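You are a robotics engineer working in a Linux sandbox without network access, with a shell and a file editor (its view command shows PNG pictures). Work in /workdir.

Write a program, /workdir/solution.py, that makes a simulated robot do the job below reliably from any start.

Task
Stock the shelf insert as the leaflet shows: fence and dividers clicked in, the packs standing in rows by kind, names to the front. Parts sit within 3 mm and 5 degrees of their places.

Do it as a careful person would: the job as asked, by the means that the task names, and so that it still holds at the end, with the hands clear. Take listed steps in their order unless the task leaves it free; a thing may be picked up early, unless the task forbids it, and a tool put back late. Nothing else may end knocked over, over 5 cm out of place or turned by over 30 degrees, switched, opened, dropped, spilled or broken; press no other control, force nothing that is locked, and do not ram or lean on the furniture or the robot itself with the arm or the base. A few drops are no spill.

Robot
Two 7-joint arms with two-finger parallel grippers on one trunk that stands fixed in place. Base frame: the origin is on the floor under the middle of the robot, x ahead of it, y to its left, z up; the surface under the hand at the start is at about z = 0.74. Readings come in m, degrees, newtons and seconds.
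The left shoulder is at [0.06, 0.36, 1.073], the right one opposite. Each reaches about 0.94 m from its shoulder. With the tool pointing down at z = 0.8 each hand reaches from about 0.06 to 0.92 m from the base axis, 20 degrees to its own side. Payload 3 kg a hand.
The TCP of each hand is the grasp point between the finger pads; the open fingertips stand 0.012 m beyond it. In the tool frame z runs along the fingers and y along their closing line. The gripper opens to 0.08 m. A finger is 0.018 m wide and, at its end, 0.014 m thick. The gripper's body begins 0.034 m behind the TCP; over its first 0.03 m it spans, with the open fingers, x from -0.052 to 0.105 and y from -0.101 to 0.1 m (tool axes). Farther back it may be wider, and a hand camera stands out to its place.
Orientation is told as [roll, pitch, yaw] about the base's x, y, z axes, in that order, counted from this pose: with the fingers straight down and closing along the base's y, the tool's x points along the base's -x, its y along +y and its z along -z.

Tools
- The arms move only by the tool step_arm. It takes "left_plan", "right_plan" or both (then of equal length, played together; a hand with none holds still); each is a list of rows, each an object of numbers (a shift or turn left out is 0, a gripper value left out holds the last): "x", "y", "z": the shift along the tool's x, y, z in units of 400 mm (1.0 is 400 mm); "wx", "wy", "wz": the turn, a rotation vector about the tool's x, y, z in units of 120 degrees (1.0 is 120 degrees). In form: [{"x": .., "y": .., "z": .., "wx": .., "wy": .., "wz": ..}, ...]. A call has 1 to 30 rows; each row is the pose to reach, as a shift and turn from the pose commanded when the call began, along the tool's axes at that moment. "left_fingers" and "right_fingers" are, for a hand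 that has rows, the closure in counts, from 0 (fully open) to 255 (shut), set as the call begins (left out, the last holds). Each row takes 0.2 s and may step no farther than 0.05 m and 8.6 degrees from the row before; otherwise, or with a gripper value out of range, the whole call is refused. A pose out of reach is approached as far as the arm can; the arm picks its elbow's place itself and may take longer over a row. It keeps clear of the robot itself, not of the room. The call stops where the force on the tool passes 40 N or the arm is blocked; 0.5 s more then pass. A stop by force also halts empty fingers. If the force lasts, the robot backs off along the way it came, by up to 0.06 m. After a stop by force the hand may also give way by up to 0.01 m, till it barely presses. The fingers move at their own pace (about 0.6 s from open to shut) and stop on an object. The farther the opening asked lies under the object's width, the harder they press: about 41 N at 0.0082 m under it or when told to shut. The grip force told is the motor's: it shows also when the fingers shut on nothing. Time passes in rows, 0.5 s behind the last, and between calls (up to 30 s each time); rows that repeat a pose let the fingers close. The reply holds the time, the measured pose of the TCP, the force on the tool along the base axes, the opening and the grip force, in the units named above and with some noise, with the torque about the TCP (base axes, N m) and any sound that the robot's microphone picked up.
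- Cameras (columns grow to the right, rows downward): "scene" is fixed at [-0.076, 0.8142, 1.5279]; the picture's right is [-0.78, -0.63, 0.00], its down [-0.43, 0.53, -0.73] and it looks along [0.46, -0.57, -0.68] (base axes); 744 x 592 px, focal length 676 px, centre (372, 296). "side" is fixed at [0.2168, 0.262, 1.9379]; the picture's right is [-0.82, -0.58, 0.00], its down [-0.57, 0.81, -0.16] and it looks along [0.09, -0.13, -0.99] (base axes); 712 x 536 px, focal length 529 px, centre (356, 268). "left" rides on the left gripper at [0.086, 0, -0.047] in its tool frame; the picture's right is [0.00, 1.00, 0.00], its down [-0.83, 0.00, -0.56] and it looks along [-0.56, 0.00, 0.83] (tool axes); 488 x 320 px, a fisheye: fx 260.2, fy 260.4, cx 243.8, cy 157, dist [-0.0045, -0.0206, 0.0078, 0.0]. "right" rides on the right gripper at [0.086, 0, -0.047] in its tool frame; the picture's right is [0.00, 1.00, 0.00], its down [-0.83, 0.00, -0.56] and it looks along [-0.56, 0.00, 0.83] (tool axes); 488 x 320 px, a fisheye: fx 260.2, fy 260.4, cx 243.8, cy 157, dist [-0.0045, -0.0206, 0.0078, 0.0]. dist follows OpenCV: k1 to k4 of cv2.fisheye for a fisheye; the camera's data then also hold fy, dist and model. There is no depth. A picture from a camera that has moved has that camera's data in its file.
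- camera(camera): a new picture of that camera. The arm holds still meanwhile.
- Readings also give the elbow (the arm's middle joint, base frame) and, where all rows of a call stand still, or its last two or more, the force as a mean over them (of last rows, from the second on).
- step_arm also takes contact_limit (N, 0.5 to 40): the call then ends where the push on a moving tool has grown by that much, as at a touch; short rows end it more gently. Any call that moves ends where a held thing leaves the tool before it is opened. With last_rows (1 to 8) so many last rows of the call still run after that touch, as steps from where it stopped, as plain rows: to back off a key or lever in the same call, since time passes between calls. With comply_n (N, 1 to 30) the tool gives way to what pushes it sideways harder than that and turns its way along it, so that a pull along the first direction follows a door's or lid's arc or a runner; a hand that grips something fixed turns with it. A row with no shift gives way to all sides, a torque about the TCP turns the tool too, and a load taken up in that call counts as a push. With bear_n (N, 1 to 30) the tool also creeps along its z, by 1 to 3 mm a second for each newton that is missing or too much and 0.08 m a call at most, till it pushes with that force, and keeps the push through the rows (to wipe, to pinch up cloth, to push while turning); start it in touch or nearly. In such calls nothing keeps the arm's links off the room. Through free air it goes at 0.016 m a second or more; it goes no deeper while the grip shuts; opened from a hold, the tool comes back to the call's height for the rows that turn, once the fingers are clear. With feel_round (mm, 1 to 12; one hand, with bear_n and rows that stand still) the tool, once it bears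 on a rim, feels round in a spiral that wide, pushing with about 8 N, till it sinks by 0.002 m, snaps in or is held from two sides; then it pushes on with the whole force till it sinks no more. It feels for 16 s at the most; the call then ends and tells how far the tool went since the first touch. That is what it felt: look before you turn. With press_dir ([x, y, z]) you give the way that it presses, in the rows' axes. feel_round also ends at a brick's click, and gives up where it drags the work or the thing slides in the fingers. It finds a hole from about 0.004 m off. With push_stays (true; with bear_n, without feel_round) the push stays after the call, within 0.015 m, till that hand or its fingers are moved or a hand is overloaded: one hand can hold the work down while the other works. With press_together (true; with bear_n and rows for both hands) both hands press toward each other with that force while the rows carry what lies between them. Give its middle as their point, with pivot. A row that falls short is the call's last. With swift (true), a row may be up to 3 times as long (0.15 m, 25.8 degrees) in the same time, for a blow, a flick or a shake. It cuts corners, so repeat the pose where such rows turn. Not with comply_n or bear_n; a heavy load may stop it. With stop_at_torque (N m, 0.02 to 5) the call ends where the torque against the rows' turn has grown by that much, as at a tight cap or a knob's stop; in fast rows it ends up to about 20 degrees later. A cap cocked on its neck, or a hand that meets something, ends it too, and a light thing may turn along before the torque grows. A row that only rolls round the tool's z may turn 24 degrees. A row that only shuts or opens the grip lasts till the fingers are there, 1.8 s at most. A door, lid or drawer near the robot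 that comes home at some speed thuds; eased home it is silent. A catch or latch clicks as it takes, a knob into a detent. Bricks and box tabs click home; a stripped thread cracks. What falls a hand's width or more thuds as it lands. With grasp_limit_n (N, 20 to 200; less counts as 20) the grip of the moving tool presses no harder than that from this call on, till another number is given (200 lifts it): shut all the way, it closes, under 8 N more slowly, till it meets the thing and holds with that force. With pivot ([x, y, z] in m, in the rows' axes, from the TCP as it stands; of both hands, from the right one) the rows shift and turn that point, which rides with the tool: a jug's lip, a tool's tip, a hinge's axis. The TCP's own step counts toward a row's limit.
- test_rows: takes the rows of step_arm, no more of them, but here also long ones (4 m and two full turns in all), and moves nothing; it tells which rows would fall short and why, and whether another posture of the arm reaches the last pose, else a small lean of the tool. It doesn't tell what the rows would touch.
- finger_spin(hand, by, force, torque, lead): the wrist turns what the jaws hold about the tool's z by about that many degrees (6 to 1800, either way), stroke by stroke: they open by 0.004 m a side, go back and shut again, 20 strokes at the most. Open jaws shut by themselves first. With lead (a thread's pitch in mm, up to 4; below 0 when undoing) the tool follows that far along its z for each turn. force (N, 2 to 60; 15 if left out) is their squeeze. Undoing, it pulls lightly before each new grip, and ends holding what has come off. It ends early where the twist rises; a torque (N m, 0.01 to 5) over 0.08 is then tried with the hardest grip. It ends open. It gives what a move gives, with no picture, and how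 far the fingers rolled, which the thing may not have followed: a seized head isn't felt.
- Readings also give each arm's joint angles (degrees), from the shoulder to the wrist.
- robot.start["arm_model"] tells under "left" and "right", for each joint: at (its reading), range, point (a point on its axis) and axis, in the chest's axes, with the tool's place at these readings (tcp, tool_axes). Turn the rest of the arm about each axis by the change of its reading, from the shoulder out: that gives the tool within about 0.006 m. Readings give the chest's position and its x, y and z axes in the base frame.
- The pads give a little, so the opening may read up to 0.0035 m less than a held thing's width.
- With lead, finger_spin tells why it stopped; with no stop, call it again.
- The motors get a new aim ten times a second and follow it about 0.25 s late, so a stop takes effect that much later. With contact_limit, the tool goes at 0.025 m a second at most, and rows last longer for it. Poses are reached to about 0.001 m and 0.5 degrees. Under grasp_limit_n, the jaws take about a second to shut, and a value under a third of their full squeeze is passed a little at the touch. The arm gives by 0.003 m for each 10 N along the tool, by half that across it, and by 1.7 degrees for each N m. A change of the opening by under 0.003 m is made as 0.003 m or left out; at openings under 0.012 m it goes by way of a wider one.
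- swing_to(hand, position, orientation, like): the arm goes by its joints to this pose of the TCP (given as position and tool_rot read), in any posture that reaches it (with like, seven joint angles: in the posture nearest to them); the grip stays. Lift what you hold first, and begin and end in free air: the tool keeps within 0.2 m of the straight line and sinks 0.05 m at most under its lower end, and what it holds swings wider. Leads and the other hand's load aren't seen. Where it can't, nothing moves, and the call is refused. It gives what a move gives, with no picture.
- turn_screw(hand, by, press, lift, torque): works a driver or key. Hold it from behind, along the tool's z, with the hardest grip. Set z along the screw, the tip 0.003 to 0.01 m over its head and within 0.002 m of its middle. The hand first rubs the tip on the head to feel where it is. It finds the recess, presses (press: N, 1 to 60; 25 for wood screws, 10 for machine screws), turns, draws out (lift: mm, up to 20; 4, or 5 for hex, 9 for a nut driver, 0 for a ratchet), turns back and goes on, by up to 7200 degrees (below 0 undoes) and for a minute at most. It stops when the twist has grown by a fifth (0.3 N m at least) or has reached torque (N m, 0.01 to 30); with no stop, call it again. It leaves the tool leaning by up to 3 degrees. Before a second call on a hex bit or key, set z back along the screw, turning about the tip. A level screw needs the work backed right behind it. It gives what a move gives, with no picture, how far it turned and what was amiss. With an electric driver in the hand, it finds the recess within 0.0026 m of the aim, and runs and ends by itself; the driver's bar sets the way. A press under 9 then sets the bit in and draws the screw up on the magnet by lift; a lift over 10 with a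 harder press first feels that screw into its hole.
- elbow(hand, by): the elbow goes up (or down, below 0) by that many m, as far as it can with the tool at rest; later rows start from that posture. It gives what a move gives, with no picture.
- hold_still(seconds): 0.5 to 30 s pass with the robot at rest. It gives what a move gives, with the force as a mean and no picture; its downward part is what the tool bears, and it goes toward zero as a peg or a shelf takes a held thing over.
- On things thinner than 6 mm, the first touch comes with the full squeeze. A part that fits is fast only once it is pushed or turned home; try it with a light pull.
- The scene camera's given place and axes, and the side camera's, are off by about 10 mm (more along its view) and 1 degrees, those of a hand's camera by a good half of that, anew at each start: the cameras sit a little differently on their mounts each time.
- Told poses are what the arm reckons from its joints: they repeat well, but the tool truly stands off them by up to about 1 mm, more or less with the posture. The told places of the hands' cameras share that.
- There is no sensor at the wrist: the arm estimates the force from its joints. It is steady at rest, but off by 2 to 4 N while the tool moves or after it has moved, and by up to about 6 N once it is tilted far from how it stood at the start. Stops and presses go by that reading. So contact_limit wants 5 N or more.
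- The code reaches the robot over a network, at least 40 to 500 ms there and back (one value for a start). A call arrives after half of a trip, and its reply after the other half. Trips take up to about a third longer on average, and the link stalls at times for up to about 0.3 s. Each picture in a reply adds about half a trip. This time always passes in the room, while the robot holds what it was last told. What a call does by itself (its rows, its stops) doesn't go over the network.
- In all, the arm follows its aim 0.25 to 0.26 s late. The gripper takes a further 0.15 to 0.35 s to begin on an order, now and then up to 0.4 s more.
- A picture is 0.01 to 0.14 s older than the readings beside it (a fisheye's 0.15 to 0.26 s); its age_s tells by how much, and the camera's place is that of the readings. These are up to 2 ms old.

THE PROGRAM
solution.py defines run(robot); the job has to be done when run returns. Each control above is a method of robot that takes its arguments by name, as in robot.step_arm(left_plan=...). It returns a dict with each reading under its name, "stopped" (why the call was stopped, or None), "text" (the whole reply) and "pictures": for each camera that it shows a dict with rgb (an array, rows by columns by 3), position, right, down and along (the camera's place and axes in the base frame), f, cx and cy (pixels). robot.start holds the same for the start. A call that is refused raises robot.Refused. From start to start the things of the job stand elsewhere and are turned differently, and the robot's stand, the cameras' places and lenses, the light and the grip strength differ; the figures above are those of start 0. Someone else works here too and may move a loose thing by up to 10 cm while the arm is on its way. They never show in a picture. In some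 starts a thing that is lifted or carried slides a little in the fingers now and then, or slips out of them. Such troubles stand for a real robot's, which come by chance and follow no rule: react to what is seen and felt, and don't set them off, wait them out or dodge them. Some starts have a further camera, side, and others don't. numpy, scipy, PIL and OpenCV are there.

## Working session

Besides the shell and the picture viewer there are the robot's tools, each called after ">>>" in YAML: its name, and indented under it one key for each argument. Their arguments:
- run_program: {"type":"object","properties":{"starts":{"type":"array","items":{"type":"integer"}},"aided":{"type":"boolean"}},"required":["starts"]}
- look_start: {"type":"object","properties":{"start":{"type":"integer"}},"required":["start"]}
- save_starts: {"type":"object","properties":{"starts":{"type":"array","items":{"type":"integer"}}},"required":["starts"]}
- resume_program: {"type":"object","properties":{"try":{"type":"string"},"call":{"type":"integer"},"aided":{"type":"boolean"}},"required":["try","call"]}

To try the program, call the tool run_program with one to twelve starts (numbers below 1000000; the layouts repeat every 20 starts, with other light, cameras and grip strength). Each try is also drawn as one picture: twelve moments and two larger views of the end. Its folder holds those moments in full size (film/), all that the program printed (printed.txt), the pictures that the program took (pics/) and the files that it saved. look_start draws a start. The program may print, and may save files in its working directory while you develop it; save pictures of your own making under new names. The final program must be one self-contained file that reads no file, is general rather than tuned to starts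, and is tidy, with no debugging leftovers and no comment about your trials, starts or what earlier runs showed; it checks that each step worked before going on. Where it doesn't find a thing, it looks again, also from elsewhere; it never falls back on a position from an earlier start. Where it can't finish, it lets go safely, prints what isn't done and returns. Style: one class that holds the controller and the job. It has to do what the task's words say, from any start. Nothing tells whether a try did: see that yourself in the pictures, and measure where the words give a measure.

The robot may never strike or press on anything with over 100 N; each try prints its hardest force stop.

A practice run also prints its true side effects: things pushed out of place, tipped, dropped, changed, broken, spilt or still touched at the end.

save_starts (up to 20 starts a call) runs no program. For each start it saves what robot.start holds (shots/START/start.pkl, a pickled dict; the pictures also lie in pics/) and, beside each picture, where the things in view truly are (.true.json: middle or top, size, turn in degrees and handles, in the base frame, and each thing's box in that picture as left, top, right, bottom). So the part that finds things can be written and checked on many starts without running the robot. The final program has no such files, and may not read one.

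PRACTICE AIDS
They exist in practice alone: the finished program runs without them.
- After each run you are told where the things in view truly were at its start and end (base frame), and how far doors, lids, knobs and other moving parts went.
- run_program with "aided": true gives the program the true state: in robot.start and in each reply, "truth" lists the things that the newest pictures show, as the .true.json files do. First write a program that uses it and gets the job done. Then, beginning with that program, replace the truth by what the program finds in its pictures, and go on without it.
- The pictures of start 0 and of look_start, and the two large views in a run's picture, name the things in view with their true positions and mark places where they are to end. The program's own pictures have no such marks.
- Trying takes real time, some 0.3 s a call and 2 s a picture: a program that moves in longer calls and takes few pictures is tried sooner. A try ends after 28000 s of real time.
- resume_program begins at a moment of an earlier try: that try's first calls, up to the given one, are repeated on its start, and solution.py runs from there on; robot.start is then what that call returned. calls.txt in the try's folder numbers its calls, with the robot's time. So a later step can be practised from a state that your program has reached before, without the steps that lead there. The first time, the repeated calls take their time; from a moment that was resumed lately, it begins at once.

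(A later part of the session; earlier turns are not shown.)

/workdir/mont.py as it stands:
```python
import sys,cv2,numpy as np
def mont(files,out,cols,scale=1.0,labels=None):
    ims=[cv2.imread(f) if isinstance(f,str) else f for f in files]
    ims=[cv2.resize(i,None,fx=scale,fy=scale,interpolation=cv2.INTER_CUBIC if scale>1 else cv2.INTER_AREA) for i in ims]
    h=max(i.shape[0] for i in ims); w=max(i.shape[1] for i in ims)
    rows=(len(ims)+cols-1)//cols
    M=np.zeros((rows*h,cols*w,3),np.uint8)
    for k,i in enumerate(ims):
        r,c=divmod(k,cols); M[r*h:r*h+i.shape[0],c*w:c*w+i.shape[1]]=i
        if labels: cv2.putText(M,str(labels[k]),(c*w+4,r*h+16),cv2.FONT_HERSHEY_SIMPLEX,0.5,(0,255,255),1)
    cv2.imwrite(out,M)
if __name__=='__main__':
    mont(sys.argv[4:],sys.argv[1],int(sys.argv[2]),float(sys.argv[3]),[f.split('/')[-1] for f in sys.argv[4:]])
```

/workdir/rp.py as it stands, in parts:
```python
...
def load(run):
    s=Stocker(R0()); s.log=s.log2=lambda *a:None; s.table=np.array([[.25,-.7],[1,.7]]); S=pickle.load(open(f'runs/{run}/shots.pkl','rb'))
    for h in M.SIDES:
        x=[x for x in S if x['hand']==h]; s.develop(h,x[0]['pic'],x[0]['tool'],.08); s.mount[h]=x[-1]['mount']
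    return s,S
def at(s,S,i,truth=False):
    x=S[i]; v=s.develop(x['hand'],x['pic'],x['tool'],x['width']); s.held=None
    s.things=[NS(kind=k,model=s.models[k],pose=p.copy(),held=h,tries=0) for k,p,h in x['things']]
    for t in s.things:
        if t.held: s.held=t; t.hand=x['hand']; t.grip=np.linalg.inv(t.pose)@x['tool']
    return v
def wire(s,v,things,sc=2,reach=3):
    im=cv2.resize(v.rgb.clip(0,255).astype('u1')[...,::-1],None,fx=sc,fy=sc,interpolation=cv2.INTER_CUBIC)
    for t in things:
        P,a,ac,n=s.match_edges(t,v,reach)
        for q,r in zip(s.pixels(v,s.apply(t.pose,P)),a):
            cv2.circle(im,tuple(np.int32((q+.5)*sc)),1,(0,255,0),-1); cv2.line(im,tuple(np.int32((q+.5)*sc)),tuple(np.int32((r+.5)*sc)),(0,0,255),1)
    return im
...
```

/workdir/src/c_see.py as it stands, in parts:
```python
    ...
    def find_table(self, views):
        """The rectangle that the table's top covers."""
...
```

```bash
cd /workdir && cat rp.py; for s in 44 46; do echo "## $s"; grep -v guess runs/014_start$s/log.txt | cut -c1-150 | grep -vE "^ " | head -36; done
```

```text
from dev import *
from mont import mont
class R0:
    start={}
def load(run):
    s=Stocker(R0()); s.log=s.log2=lambda *a:None; s.table=np.array([[.25,-.7],[1,.7]]); S=pickle.load(open(f'runs/{run}/shots.pkl','rb'))
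    for h in M.SIDES:
        x=[x for x in S if x['hand']==h]; s.develop(h,x[0]['pic'],x[0]['tool'],.08); s.mount[h]=x[-1]['mount']
    return s,S
def at(s,S,i,truth=False):
    x=S[i]; v=s.develop(x['hand'],x['pic'],x['tool'],x['width']); s.held=None
    s.things=[NS(kind=k,model=s.models[k],pose=p.copy(),held=h,tries=0) for k,p,h in x['things']]
    for t in s.things:
        if t.held: s.held=t; t.hand=x['hand']; t.grip=np.linalg.inv(t.pose)@x['tool']
    return v
def wire(s,v,things,sc=2,reach=3):
    im=cv2.resize(v.rgb.clip(0,255).astype('u1')[...,::-1],None,fx=sc,fy=sc,interpolation=cv2.INTER_CUBIC)
    for t in things:
        P,a,ac,n=s.match_edges(t,v,reach)
        for q,r in zip(s.pixels(v,s.apply(t.pose,P)),a):
            cv2.circle(im,tuple(np.int32((q+.5)*sc)),1,(0,255,0),-1); cv2.line(im,tuple(np.int32((q+.5)*sc)),tuple(np.int32((r+.5)*sc)),(0,0,255),1)
    return im
if __name__=='__main__':
    s,S=load(sys.argv[1]); ims=[]; idx=[int(a) for a in sys.argv[2:]]
    for i in idx: v=at(s,S,i); ims.append(wire(s,v,s.things,1.5))
    mont(ims,'v/m.png',2,labels=idx)
## 44
/workdir/runs/014_start44
calibrated (0.8782 0.9162) err[-0.1 -1.1 0 -0.1]
== fence [0.708 -0.008 0.758] 98.8
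examine fence (0.82 0.86 0.8 0.28 -0) inf err[0.1 -1.3 0 -0.1]
examine fence (0.83 0.86 0.9 0.54 -0) inf err[-0.4 -0.8 0 -0.4]
no plan True 1080 0
plan right 3.67 0 1 [0.146 0 0.014] [0.31 0 -0.95] [0.526 -0.81 0.772] [0 0 -1]
hover (0.86 0.88 0.86 0.69 -0) err[-0.2 -0.8 0 -0.2]
held err[-0.2 1.2 -0.7 0.1]tilt1
PUT fence (0.39 0.99 0.9 0.09 -0) [0.0075 0.1511] err[0.6 9.1 0 -0.2] TRUE[0.2 -1.8 -0 -90 0]
== fence [0.528 -0.657 0.758] 168.9
examine fence (0.67 0.87 0.79 0.23 -0) inf err[-2.4 20.5 0 0.5]
examine fence (0.67 0.87 0.82 0.48 -0) inf err[-1.4 21.6 0 0.2]
plan right -0.2 0 1 [0.03 0 0.014] [0 0 -1] [0.442 -0.081 0.78] [0 0 -1]
hover (0.65 0.81 0.8 0.63 -0) err[-1.1 21 0 0.1]
anchor 1 [-0.12 -0.11 0] err[-0.2 -1.2 0 -0.1]
held err[0.1 21.2 0.1 0.4]
anchor 1 [-0.02 0.05 0] err[-0.2 -1.1 0 -0.1]
held err[-0.4 21.8 -0 -0]
touch 0 0 0.0123 (-1.1 -1.6 0.4) err[0 22.3 0 -0]tilt4
touch 0.0015 0 0.0124 (-0.7 -2.3 -1.1) err[0.3 22.3 0.3 -0.1]tilt4
touch -0.0015 0 0.0122 (-1.4 -1.6 0.4) err[-0.2 21.7 0.1 -0]tilt4
touch 0 0.0015 0.0125 (-0.8 -2.3 -0.3) err[-0.2 22.1 0.5 0.1]tilt4
touch 0 -0.0015 0.0123 (-0.6 -2.2 0.3) err[0.3 22.2 0.2 0.5]tilt4
touch 0.003 0 0.0122 (-0.1 -1.5 0.7) err[-0.3 21.6 0.2 0.3]tilt4
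touch -0.003 0 0.0123 (-1 -2.1 0) err[-0.3 22.4 0.4 -0.3]tilt4
TROUBLE RuntimeError: the fence does not click in 219.5 pic 43
STILL HELD
Traceback (most recent call last):
RuntimeError: the fence does not click in

During handling of the above exception, another exception occurred:

Traceback (most recent call last):
SystemExit

## 46
/workdir/runs/014_start46
calibrated (0.8661 0.8809) err[0.9 -1.1 0 -0]
== fence [0.658 0.029 0.758] 90.3
examine fence (0.82 0.85 0.77 0.28 -0) inf err[0.2 -1.2 0 0.3]
examine fence (0.8 0.84 0.74 0.54 -0) inf err[0.8 -0.1 0 -0.2]
plan left -0.34 0 1 [0 0 0.014] [0 0 -1] [0.393 0.099 0.78] [0 0 -1]
hover (0.84 0.86 0.91 0.69 -0) err[0 -2.1 0 -0.4]
anchor 1 [-0.91 -0.12 0] err[-0.1 -1.2 0 -0]
held err[0.1 -0.1 2.7 0.1]
anchor 1 [0.26 0.01 -0] err[0.2 -1.2 0 -0]
held err[0.1 -0.4 2.4 0]
touch 0 0 0.0041 (-1.2 0.8 1.9) err[0.6 0.1 3.1 -0.4]
touch 0.0015 0 0.0206 (-0.4 0.7 0.9) err[1.1 -0.3 2.6 0.2]
touch -0.0015 0 0.004 (-1.1 -0.4 2.5) err[0.7 -0.1 3 -0.2]
touch 0 0.0015 0.0061 (-1.3 1 0.8) err[0.8 -0.8 2.1 -0.1]
touch 0 -0.0015 0.004 (-0.1 -0.3 3.1) err[0.4 -0.5 3 0]
touch 0.003 0 0.0135 (0.3 0.2 3.2) err[1.4 -0.3 2.5 -0.1]tilt4
touch -0.003 0 0.0181 (0 -2.4 0.2) err[1.3 0.7 2.1 0.2]tilt3
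TROUBLE RuntimeError: the fence does not click in 159.6 pic 36
STILL HELD
Traceback (most recent call last):
RuntimeError: the fence does not click in

During handling of the above exception, another exception occurred:

Traceback (most recent call last):
SystemExit

end 159.6 36 19.8
```

```bash
cd /workdir && python rp.py 014_start57 36 37 38 39; for s in 42 45 53 55; do echo "## $s"; grep -E "GONE|UNSEEN|TROUBLE|PUT (day|night|liner)|width|short" runs/014_start$s/log.txt | cut -c1-150 | head -24; done
```

```text
## 42
GONE divider [0.45 -0.203 0.766] (0.81 0.89 0.61 0.73 0)
TROUBLE RuntimeError: the divider is not where it was 198.2 pic 39
PUT day (0.44 0.84 0.66 0.32 1.04) [0.0008 0.157] err[1.1 0.7 0.5 -0] TRUE[-0.1 0 -0.5 -90 0]
PUT day (0.44 0.86 0.82 0.3 1.15) [0.0009 0.8046] err[0.2 0.8 0.5 -1] TRUE[0.8 0 -0.5 -90 0]
PUT day (0.54 0.9 0.69 0.32 1.16) [0.0046 3.31] err[0 0.4 0.5 1.2] TRUE[0.7 -5 -0.5 -88 0]
PUT day (0.52 0.91 0.53 0.31 1.22) [0.0045 3.234] err[0.3 0.7 0.5 2.2] TRUE[-3.4 -4 -0.5 -89 0]
PUT day (0.56 0.91 0.58 0.31 1.15) [0.0015 2.073] err[-0.5 1 0.5 1.1] TRUE[-0.5 -0 -0.5 -89 0]
PUT night (0.7 0.73 0.45 0.4 0.75) [0.0013 1.5] err[0.8 1.1 0.5 -1.5] TRUE[-0.1 0 -0.5 -90 0]
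PUT night (0.65 0.78 0.35 0.35 0.92) [0.0023 0.8679] err[-0.5 3.3 0.5 0.9] TRUE[0.7 -1 -0.5 -90 0]
PUT night (0.77 0.82 0.52 0.38 0.92) [0.0005 0.6464] err[-0.9 1.3 0.5 0.3] TRUE[0.5 -1 -0.5 -91 0]
PUT liner (0.87 0.87 0.76 0.36 0.8) [0.0007 0.0593] err[-0 -0.6 0 0.1] TRUE[0.5 0 0 -90 0]
GONE liner [0.423 -0.114 0.788] (0.85 0.9 0.51 0.33 0.71)
PUT liner (0.85 0.9 0.51 0.33 0.71) [0 0] err[-0.3 1 0 -0] TRUE[0.3 -1 0 -90 0]
GONE liner [0.373 -0.115 0.788] (0.85 0.85 0.61 0.77 0.63)
GONE divider [0.453 -0.057 0.774] (0.54 0.57 0.44 0.55 0)
UNSEEN fence [0.343 0.002 0.766] [0.285] [0.6516]
GONE night [0.449 -0.001 0.794] (0.52 0.67 0.33 0.79 0.67)
## 45
PUT day (0.48 0.87 0.72 0.29 1.09) [0.0009 0.2879] err[0.2 0.7 0.5 -0.5] TRUE[0.9 0 -0.5 -90 0]
PUT day (0.45 0.86 0.78 0.28 1.15) [0.0008 0.9699] err[-0.2 0.5 0.5 -0.2] TRUE[-0.2 0 -0.5 -89 0]
PUT day (0.55 0.92 0.55 0.31 1.31) [0.0008 1.115] err[-0.5 0.8 0.5 1] TRUE[0.7 0 -0.5 -90 0]
PUT day (0.58 0.92 0.65 0.32 1.3) [0.0004 1.674] err[-0.6 0.5 0.5 1.6] TRUE[0.6 -1 -0.5 -90 0]
PUT day (0.46 0.89 0.82 0.29 1.19) [0.0006 0.7627] err[-1 1 0.5 -0.8] TRUE[0.5 -1 -0.5 -90 0]
PUT night (0.73 0.81 0.49 0.38 0.94) [0.001 0.7273] err[-0.4 0.2 0.5 0.7] TRUE[0.9 -1 -0.5 -90 0]
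PUT night (0.72 0.82 0.53 0.36 0.94) [0.0009 0.7015] err[-0.2 -1.7 0.5 0.8] TRUE[-0.3 1 -0.5 -90 0]
PUT night (0.74 0.86 0.44 0.33 0.98) [0.0052 0.9388] err[-1.5 -0.1 0.5 0.1] TRUE[3.5 5 -0.5 -91 0]
PUT liner (0.83 0.84 0.65 0.38 0.87) [0.001 0.8045] err[-0.2 -0.1 0 -0.7] TRUE[0.5 -1 0 -90 0]
PUT liner (0.83 0.88 0.63 0.36 0.66) [0.0018 0.637] err[0.1 0.8 0 0.6] TRUE[0.3 1 0 -90 0]
GONE liner [0.475 -0.063 0.788] (0.84 0.88 0.59 0.34 0.7)
PUT liner (0.84 0.88 0.59 0.34 0.7) [0 0] err[-0 0 0 0] TRUE[0.1 -0 0 -90 0]
UNSEEN insert [0.434 0.051 0.74] [0.3117] [0.2928]
## 53
GONE divider [0.508 -0.269 0.766] (0.86 0.89 0.27 0.33 0)
TROUBLE RuntimeError: the divider is not where it was 186.9 pic 38
GONE divider [0.509 -0.269 0.766] (0.88 0.9 0.44 0.32 0)
TROUBLE RuntimeError: the divider is not where it was 206.9 pic 42
TROUBLE RuntimeError: the right arm was stopped: stopped in row 4 (right hand): the held thing left the tool; the commanded pose is now the measured o
    s.log('TROUBLE',traceback.format_exc().strip().split('\n')[-1],s.reading['time'],'pic',s.n); super().recover()
## 55
PUT day (0.54 0.89 0.66 0.29 1.05) [0.0028 1.648] err[0.3 0.1 0.5 -1.7] TRUE[-2.1 2 -0.5 -90 0]
PUT day (0.45 0.89 0.8 0.28 1.16) [0.0023 0.5412] err[-0.1 -0.1 0.5 0.6] TRUE[-1.2 2 -0.5 -90 0]
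PUT day (0.55 0.91 0.62 0.31 1.24) [0.0015 2.405] err[0 1 0.5 1.5] TRUE[-1.3 -2 -0.5 -89 0]
PUT day (0.57 0.92 0.73 0.31 1.27) [0.0016 1.571] err[-0.3 0.6 0.5 0.7] TRUE[0.6 1 -0.5 -89 0]
PUT day (0.53 0.92 0.51 0.31 1.23) [0.0014 1.73] err[-1 0.4 0.5 0.8] TRUE[-0.5 -0 -0.5 -89 0]
PUT night (0.75 0.82 0.52 0.36 0.92) [0.0004 1.204] err[-0.1 0.3 0.5 -0.1] TRUE[-0.1 0 -0.5 -91 0]
width 0
TROUBLE RuntimeError: the fingers did not take the night 482.9 pic 89
PUT night (0.7 0.78 0.48 0.35 0.87) [0.0018 3.954] err[0.6 -1 -1.3 0.2] TRUE[-0.3 1 -0.5 -89 0]
PUT night (0.72 0.84 0.54 0.34 0.93) [0.0055 4.183] err[0.4 0.2 0.5 2.4] TRUE[-5.5 2 -0.5 -88 0]
PUT liner (0.87 0.88 0.73 0.34 0.79) [0.0003 0.3375] err[1.7 -0.4 0 -0.2] TRUE[-1.5 0 0 -90 0]
GONE liner [0.474 -0.113 0.788] (0.82 0.87 0.57 0.34 0.67)
PUT liner (0.82 0.87 0.57 0.34 0.67) [0 0] err[0.9 -1 0 0.1] TRUE[-0.7 1 0 -90 0]
GONE liner [0.422 -0.114 0.788] (0.83 0.83 0.61 0.72 0.57)
GONE night [0.561 0.003 0.794] (0.48 0.63 0.23 0.25 0.39)
GONE divider [0.503 -0.056 0.774] (0.5 0.53 0.42 0.55 0)
GONE night [0.499 0.001 0.792] (0.52 0.66 0.24 0.67 0.55)
UNSEEN fence [0.391 0.006 0.766] [0.3427] [0.5873]
UNSEEN divider [0.502 0.058 0.774] [0.07232] [0.9714]
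TROUBLE RuntimeError: the right arm was stopped: stopped in row 11 (right hand): the force on the tool passed its limit at 40 N (the readings are from
GONE day [0.498 0.114 0.794] (0 0 0 0 0)
GONE day [0.54 0.116 0.794] (0.17 0.74 0.29 0.57 0.55)
UNSEEN fence [0.393 -0.009 0.766] [0.3441] [0.7396]
UNSEEN insert [0.484 0.001 0.74] [0.2559] [0.1998]
```

View /workdir/v/m.png

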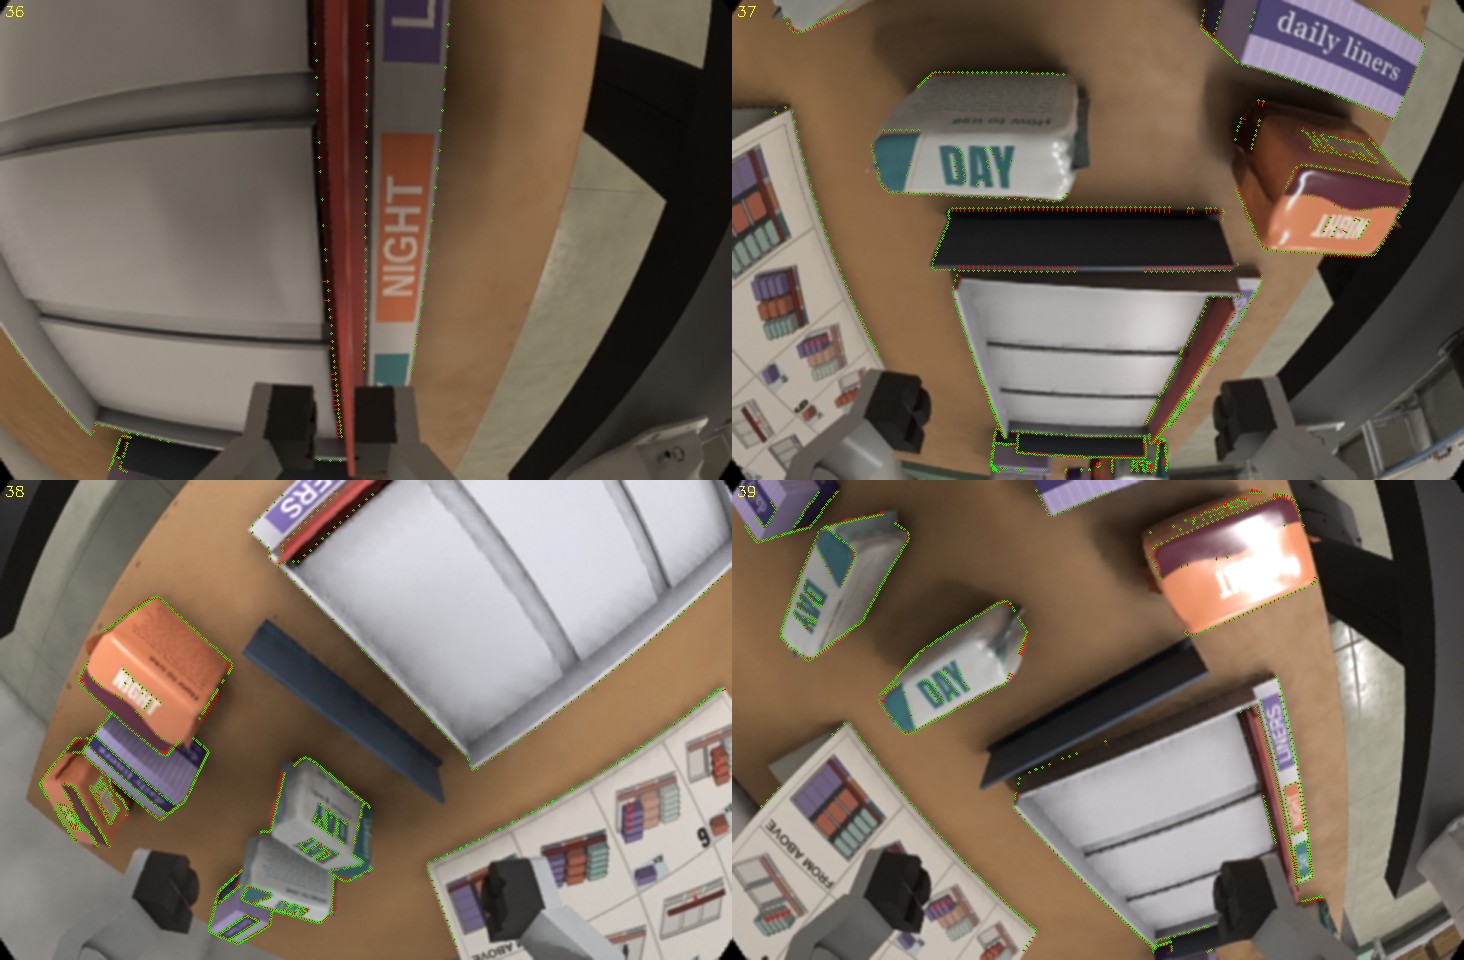

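```bash
cd /workdir && cat dev.py | head -30; cat > an1.py <<'E'
from dev import *
import glob
KIND={'small day pack':'day','small night pack':'night','slim liner carton':'liner','front fence':'fence','lane divider':'divider','shelf insert':'insert'}
np.set_printoptions(precision=1,suppress=True,linewidth=200)
for run in sorted(glob.glob('runs/%s_*'%sys.argv[1])):
    S=pickle.load(open(run+'/shots.pkl','rb')); out=[]; prev=None
    for i,x in enumerate(S+[dict(things=[])]):
        h=[t for t in x['things'] if t[2]]
        if h or prev is not None and 'truth' in x:
            k,P,_=h[0] if h else prev
            c=[t for t in x['truth'] if KIND.get(t['name'])==k]
            if c:
                t=min(c,key=lambda t:np.linalg.norm(t['centre']-P[:3,3])); d=P[:3,:3].T@(t['centre']-P[:3,3])*1000
                out.append('%s%d[%.0f %.0f %.0f t%d]'%('' if h else '>',i,*d,t['tilt']))
            if not h:
                if k in M.LANES: print(run[-2:],k,'w%.1f'%(S[i-1]['width']*1000),'z%.1f'%((P[2,3]-.754-(.034 if k=='liner' else .0395))*1000),*out)
                out=[]
        prev=h[0] if h else None
E
python an1.py 014
```

```text
import glob,pickle,numpy as np,cv2,time
from types import SimpleNamespace as NS
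src=''.join(open(f).read() for f in sorted(glob.glob('/workdir/src/*.py')))
open('/tmp/sol_dev.py','w').write(src)
import sys; sys.path.insert(0,'/tmp')
import sol_dev as M
from sol_dev import Stocker,Rotation
KIND={'small day pack':'day','small night pack':'night','slim liner carton':'liner','front fence':'fence','lane divider':'divider','shelf insert':'insert','shelf insert leaflet':'leaflet'}
def true_pose(t):
    k=KIND[t['name']]; c=list(t['centre']); P=Stocker.pose
    if k=='insert': c[2]=.74
    if k=='leaflet': return P(c,(0,0,t['yaw']))@P((0,-0.02,0))
    if k=='divider':
        return P(c,(0,0,t['yaw']))@P(turn=(0,t['tilt'],0))@P(turn=(0,0,90))
    if k in('day','night') and t['tilt']==0 and c[2]<.78: c[2]=.7795
    return P(c,(0,0,t['yaw']))
def blank():
    s=Stocker.__new__(Stocker); s.random=np.random.default_rng(0)
    s.models={k:s.build_model(v,M.PRINTS.get(k,()),-30*(k=='leaflet')) for k,v in M.SHAPES.items()}
    s.palette=np.float32(list(M.COLOURS.values())); s.mount={h:np.eye(4) for h in M.SIDES}; s.balance={}
    s.table=np.array([[.24,-.8],[1,.8]]); s.things=[]
    return s
def mkview(s,sh):
    T=np.eye(4); T[:3,:3]=sh['pose'][1]; T[:3,3]=sh['pose'][0]
    p=sh['pic']; told=np.eye(4); told[:3]=np.array([p['right'],p['down'],p['along'],p['position']]).T
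    C=np.eye(4); a=np.radians(34.18); C[:3]=np.array([[0,1,0],[-np.cos(a),0,-np.sin(a)],[-np.sin(a),0,np.cos(a)],[.086,0,-.047]]).T
    v=s.develop(sh['hand'],p,told@np.linalg.inv(C),sh.get('width',0.08)); v.sh=sh; v.T=T; return v
def thing(s,t): return NS(kind=KIND[t['name']],model=s.models[KIND[t['name']]],pose=true_pose(t))
def draw(s,v,things,sc=2):
    im=cv2.resize(v.rgb.clip(0,255).astype('u1')[...,::-1],None,fx=sc,fy=sc,interpolation=cv2.INTER_CUBIC)
42 day w33.9 z0.1 58[-0 0 1 t1] 59[0 1 0 t1] 60[-0 0 0 t1] >61[-0 0 -1 t0]
42 day w33.9 z12.4 64[-1 -1 1 t0] 65[-0 0 -1 t0] 66[-0 1 0 t0] >67[-0 1 -13 t0]
42 day w33.9 z11.6 70[0 1 1 t0] 71[-1 1 0 t0] 72[-1 -0 1 t0] >73[4 1 -12 t0]
42 day w33.9 z12.4 76[1 -1 1 t0] 77[-2 0 -0 t0] 78[-1 1 0 t0] >79[3 -2 -13 t0]
42 day w33.9 z11.9 82[-0 0 1 t0] 83[-1 1 -0 t1] 84[-1 0 1 t0] >85[0 0 -12 t0]
42 night w56.3 z0.1 88[1 -0 -0 t0] 89[0 1 1 t0] 90[1 -0 0 t0] >91[1 -0 -1 t0]
42 night w56.0 z12.7 94[2 0 -0 t0] 95[-1 -0 -1 t0] 96[-1 0 -0 t0] >97[-1 0 -13 t0]
42 night w56.0 z12.3 100[-1 0 1 t0] 101[-0 -0 -0 t1] 102[-0 1 -1 t0] >103[-0 1 -13 t0]
42 liner w43.4 z0.2 106[-0 1 0 t0] 107[-1 1 0 t0] 108[-1 0 -0 t0] >109[-1 0 -0 t0]
42 liner w43.0 z13.2 112[0 -1 0 t0] 113[1 1 -1 t0] 114[1 -0 -0 t0] >115[1 1 -13 t0]
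45 day w33.9 z0.2 53[1 1 1 t1] 54[1 1 -0 t1] 55[1 0 0 t1] >56[1 1 -1 t0]
45 day w34.2 z11.5 59[0 -0 1 t0] 60[1 1 -0 t0] 61[1 0 -0 t0] >62[1 0 -12 t0]
45 day w33.9 z12.0 65[1 1 1 t0] 66[-0 1 -1 t0] 67[-1 0 -1 t0] >68[0 1 -13 t0]
45 day w33.9 z12.2 71[-0 -1 -0 t0] 72[0 1 1 t0] 73[1 1 0 t0] >74[1 1 -13 t0]
45 day w33.9 z12.5 77[0 -0 1 t0] 78[1 1 -0 t0] 79[0 0 -0 t0] >80[0 1 -13 t0]
45 night w56.3 z0.7 83[1 0 1 t0] 84[1 1 1 t0] 85[-0 1 1 t1] >86[1 1 -1 t0]
45 night w56.3 z11.9 89[0 1 1 t0] 90[1 -0 -0 t0] 91[-0 -1 1 t0] >92[-0 -1 -12 t0]
45 night w56.0 z12.3 95[-1 -0 1 t0] 96[-1 1 0 t0] 97[-1 0 0 t0] >98[-3 3 -13 t0]
45 liner w42.9 z0.6 101[-1 -0 0 t0] 102[-1 1 -0 t1] 103[-0 1 -1 t0] >104[-0 1 -1 t0]
45 liner w43.2 z12.1 107[0 0 0 t0] 108[-0 1 -1 t1] 109[-1 1 -1 t0] >110[-0 1 -12 t0]
45 liner w43.2 z11.3 113[0 0 0 t0] 114[1 -0 -0 t0] 115[1 -0 -0 t0] >116[1 -0 -11 t0]
55 day w34.0 z0.6 53[-1 0 1 t0] 54[-1 1 -0 t0] 55[-0 -0 -0 t1] >56[-0 -0 -1 t0]
55 day w34.0 z11.6 59[0 1 -0 t0] 60[1 1 0 t1] 61[1 1 1 t0] >62[-0 1 -12 t0]
55 day w34.0 z12.2 65[0 0 1 t0] 66[0 -0 0 t0] 67[1 -0 0 t1] >68[2 -1 -13 t0]
55 day w34.0 z12.2 71[1 -0 1 t0] 72[0 0 -0 t1] 73[-0 0 0 t1] >74[-0 0 -13 t0]
55 day w34.0 z11.5 77[0 -0 -0 t0] 78[1 -0 0 t0] 79[1 -0 1 t0] >80[1 -0 -12 t0]
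55 night w56.2 z0.6 83[1 -0 -0 t0] 84[0 -1 -1 t0] 85[1 -0 -0 t0] >86[1 -0 -1 t0]
55 night w56.2 z12.4 94[-0 0 -0 t0] 95[1 -0 1 t0] 96[0 0 0 t0] >97[1 0 -13 t0]
55 night w55.9 z10.3 100[-1 -0 -0 t0] 101[-1 -1 -0 t0] 102[-1 -0 0 t1] >103[-2 -4 -11 t0]
55 liner w43.3 z0.4 106[-0 -0 0 t0] 107[0 -1 -0 t1] 108[0 0 1 t1] >109[0 -1 -0 t0]
55 liner w43.3 z11.4 112[-1 0 0 t0] 113[-1 -0 -0 t0] 114[-0 -0 -0 t0] >115[-0 -0 -11 t0]
```

```bash
cd /workdir && cat > an2.py <<'E'
from rp import *
ims=[]
for run,i in [a.split(':') for a in sys.argv[1:]]:
    s,S=load(run); v=at(s,S,int(i)); ims.append(wire(s,v,s.things,1.2))
    c=s.palette[v.odds.argmax(2)].astype('u1')[...,::-1]; ims.append(cv2.resize(c,ims[-1].shape[1::-1],interpolation=0))
mont(ims,'v/m.png',2)
E
python an2.py 014_start44:30 014_start44:36 014_start43:37
```

```text
(no output)
```

View /workdir/v/m.png

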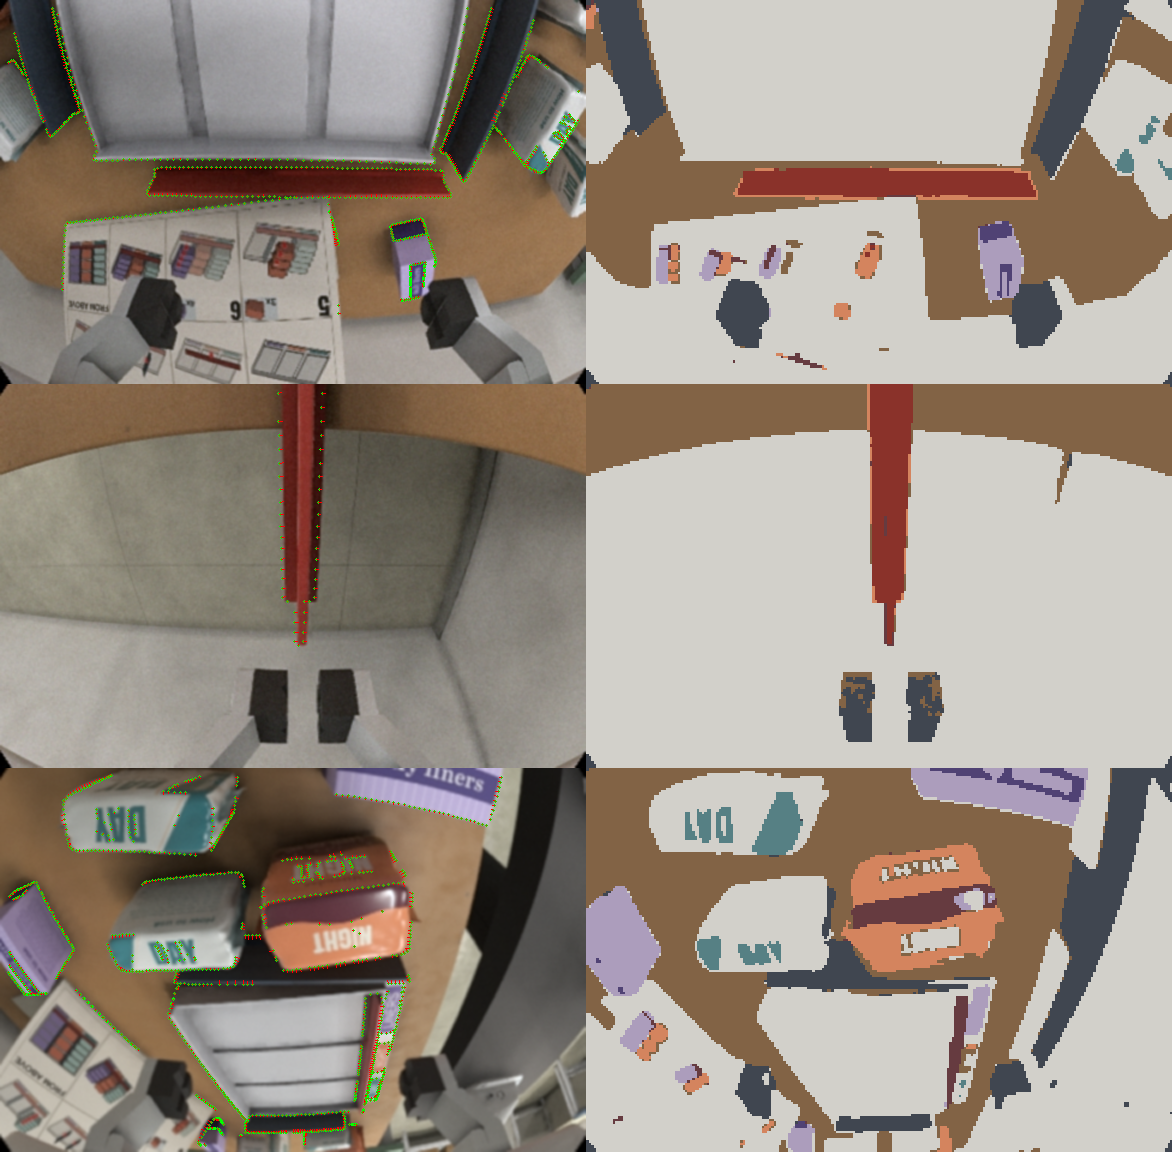

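```bash
cd /workdir && for s in 52 54; do echo "## $s"; grep -B4 -A3 -E "slipped" runs/014_start$s/log.txt | grep -v guess | cut -c1-150; done; echo; grep -E "^(==|plan|no plan|hover|touch|press|PUT|UNSEEN)" runs/014_start54/log.txt | cut -c1-130 | tail -42; python -c "
from rp import *
s,S=load('014_start45'); vs=[at(s,S,i) for i in range(30)]; s.find_table(vs); print(s.table)"
```

```text
## 52
examine divider (0.81 0.9 0.63 0.36 0) inf err[-0.3 2.1 0 -0.8]
examine divider (0.84 0.9 0.65 0.68 0) inf err[0 0.9 0 -0.4]
plan right -0.23 0 1 [0 0 0.027] [0 0 -1] [0.453 -0.107 0.801] [0 0 -1]
hover (0.85 0.9 0.79 0.84 0) err[-0.2 0.3 0 -0.5]
TROUBLE RuntimeError: the divider slipped out of the fingers 169.6 pic 41
== divider [0.461 -0.275 0.766] 179.3
examine divider (0.85 0.92 0.65 0.35 0) inf err[0.9 2.7 -4.1 0.6]
GONE divider [0.461 -0.273 0.762] (0.81 0.89 0.35 0.67 0)
## 54
examine divider (0.91 0.94 0.8 0.25 0) inf err[-0.6 3 -6.7 -1]
examine divider (0.84 0.89 0.68 0.6 0) inf err[-1.5 0.6 1.7 -1.2]
plan right -0.24 0 1 [0 0 0.022] [-0.03 -0.06 -1] [0.452 -0.058 0.796] [0 0 -1]
hover (0.77 0.83 0.69 0.79 0) err[0.3 -0.9 0 0.5]
TROUBLE RuntimeError: the divider slipped out of the fingers 464 pic 94

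touch 0.0015 0 0.0011 (0.1 -0.4 1) err[-1.4 1.7 -0.9 -0.1]tilt1
press (0.1 -2 1.7) True -0.0007
PUT divider (0.87 0.91 0.73 0.84 0) [0 0] err[-0.1 0 0 0.1] TRUE[0 -0 0 -90 0]
== divider [0.468 -0.196 0.756] 281.1
no plan True 1200 0
no plan False 13704 0
== divider [0.469 -0.194 0.753] 292.8
== divider [0.469 -0.211 0.766] 315.7
== divider [0.468 -0.211 0.766] 335.5
plan right -0.22 0 1 [0 0 0.022] [0.01 -0.08 -1] [0.452 -0.058 0.796] [0 0 -1]
== divider [0.469 -0.211 0.766] 350.8
== divider [0.468 -0.211 0.766] 370.6
plan right 0.55 0 1 [0 0 0.027] [0.01 -0.09 -1] [0.452 -0.058 0.801] [0 0 -1]
== divider [0.469 -0.211 0.766] 398.5
== divider [0.469 -0.211 0.766] 418.3
== divider [0.468 -0.211 0.766] 438.1
plan right -0.24 0 1 [0 0 0.022] [-0.03 -0.06 -1] [0.452 -0.058 0.796] [0 0 -1]
hover (0.77 0.83 0.69 0.79 0) err[0.3 -0.9 0 0.5]
== divider [0.459 -0.095 0.795] 475.4
UNSEEN fence [0.344 0 0.764] [0.3233] [0.107]
plan right 0.09 0 1 [0 0 0.022] [0.18 0.06 -0.98] [0.452 -0.058 0.796] [0 0 -1]
== fence [0.341 0.001 0.764] 507.9
plan left -0.46 0 1 [0 0 0.014] [-0 0 -1] [0.342 -0.001 0.78] [0 0 -1]
hover (0.49 0.56 0.66 0.64 -0) err[0.3 0.8 0 -0.3]
touch 0 0 0.0132 (-0.1 -0.4 -1) err[0.4 0.2 -0.8 0.2]tilt3
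touch 0.0015 0 0.0113 (-1.3 0.1 0.4) err[0.8 1 -0.7 0.1]tilt3
touch -0.0015 0 0.0014 (-0.5 0 5.2) err[0.3 0.2 -1.6 0]tilt1
press (0.1 -1.1 1.8) True -0.001
PUT fence (0.49 0.56 0.66 0.64 -0) [0 0] err[-0.5 -1.1 0 0] TRUE[0.5 1 0 -90 0]
== divider [0.457 -0.093 0.793] 553.2
UNSEEN fence [0.34 0.001 0.766] [0.08684] [0.1197]
plan right 0.06 0 1 [0 0 0.022] [0.17 0.06 -0.98] [0.451 -0.056 0.796] [0 0 -1]
== fence [0.34 0.003 0.765] 589.9
plan left -0.46 0 1 [0 0 0.014] [-0 -0 -1] [0.34 0.001 0.78] [0 0 -1]
hover (0.56 0.63 0.76 0.64 -0) err[0.1 -1.1 0 -0.6]
touch 0 0 0.0113 (1.1 -0.9 0.5) err[-0.7 0.4 0.3 0]tilt4
touch 0.0015 0 0.0104 (0.3 -0.9 -0.9) err[-0.7 0.5 -0.6 0.8]tilt3
touch -0.0015 0 0.0113 (0.1 -1 1.9) err[-0.5 -0.1 0.3 0.1]tilt4
touch 0 0.0015 0.0126 (-1.3 -0.1 0.3) err[-0.4 0.2 -0.4 0.8]tilt3
touch 0 -0.0015 0.011 (0.5 0.3 0.9) err[-0.7 -0.3 0 0.2]tilt4
touch 0.003 0 0.0031 (-0.4 -0.8 0.3) err[-0.9 0 0.1 0.5]tilt1
touch -0.003 0 0.0112 (-0.2 -0.3 0.8) err[-0.8 -0.1 0.2 -0.1]tilt4
[[ 0.24584723 -0.64261437]
 [ 0.98316561  0.74506345]]
```

```bash
cd /workdir && grep -B7 -A6 "^width" runs/014_start55/log.txt | cut -c1-140; cat > an3.py <<'E'
from dev import *
import glob
for run in sorted(glob.glob('runs/%s_*'%sys.argv[1])):
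    S=pickle.load(open(run+'/shots.pkl','rb')); last={}
    for i,x in enumerate(S):
        for j,t in enumerate(x['truth']):
            key=t.get('id',None) or t.get('body',None)
        if i==0 and run.endswith('41'): print(x['truth'][0])
E
python an3.py 014; python rp.py 014_start55 87 88 89 90
```

```text
held err[1.4 -0.3 0.6 1.2]
anchor 0.88 [0.49 0.37 0] err[-0 1.2 0 0.1]
PUT night (0.75 0.82 0.52 0.36 0.92) [0.0004 1.204] err[-0.1 0.3 0.5 -0.1] TRUE[-0.1 0 -0.5 -91 0]
== night [0.388 -0.473 0.78] 454
examine night (0.74 0.83 0.42 0.32 0.57) 0.1863 err[-1 1.6 0.5 -0.7]
plan right 0.05 0 1 [0 0 0.041] [0 0 -1] [0.499 0.001 0.847] [0 0 -1]
hover (0.74 0.84 0.43 0.69 0.68) err[-1.2 1.3 0.5 0.3]
width 0
TROUBLE RuntimeError: the fingers did not take the night 482.9 pic 89
 guess night True True [0.394 -0.555 0.78] (0.63 0.77 0.5 0.76 0.68) 0.39
== night [0.394 -0.555 0.78] 494.9
examine night (0.75 0.85 0.41 0.32 0.64) 0.2068 err[-1.1 0.7 0.5 1]
plan right -0.16 0 1 [0 0 0.041] [0 0 -1] [0.499 0.001 0.847] [0 0 -1]
hover (0.75 0.85 0.4 0.69 0.72) err[-1.3 1 0.5 1]
{'name': 'small day pack', 'centre': [0.506, 0.269, 0.779], 'size': [0.097, 0.035, 0.079], 'yaw': -16.0, 'tilt': 0, 'foot_top_z': [0.74, 0.819]}
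```

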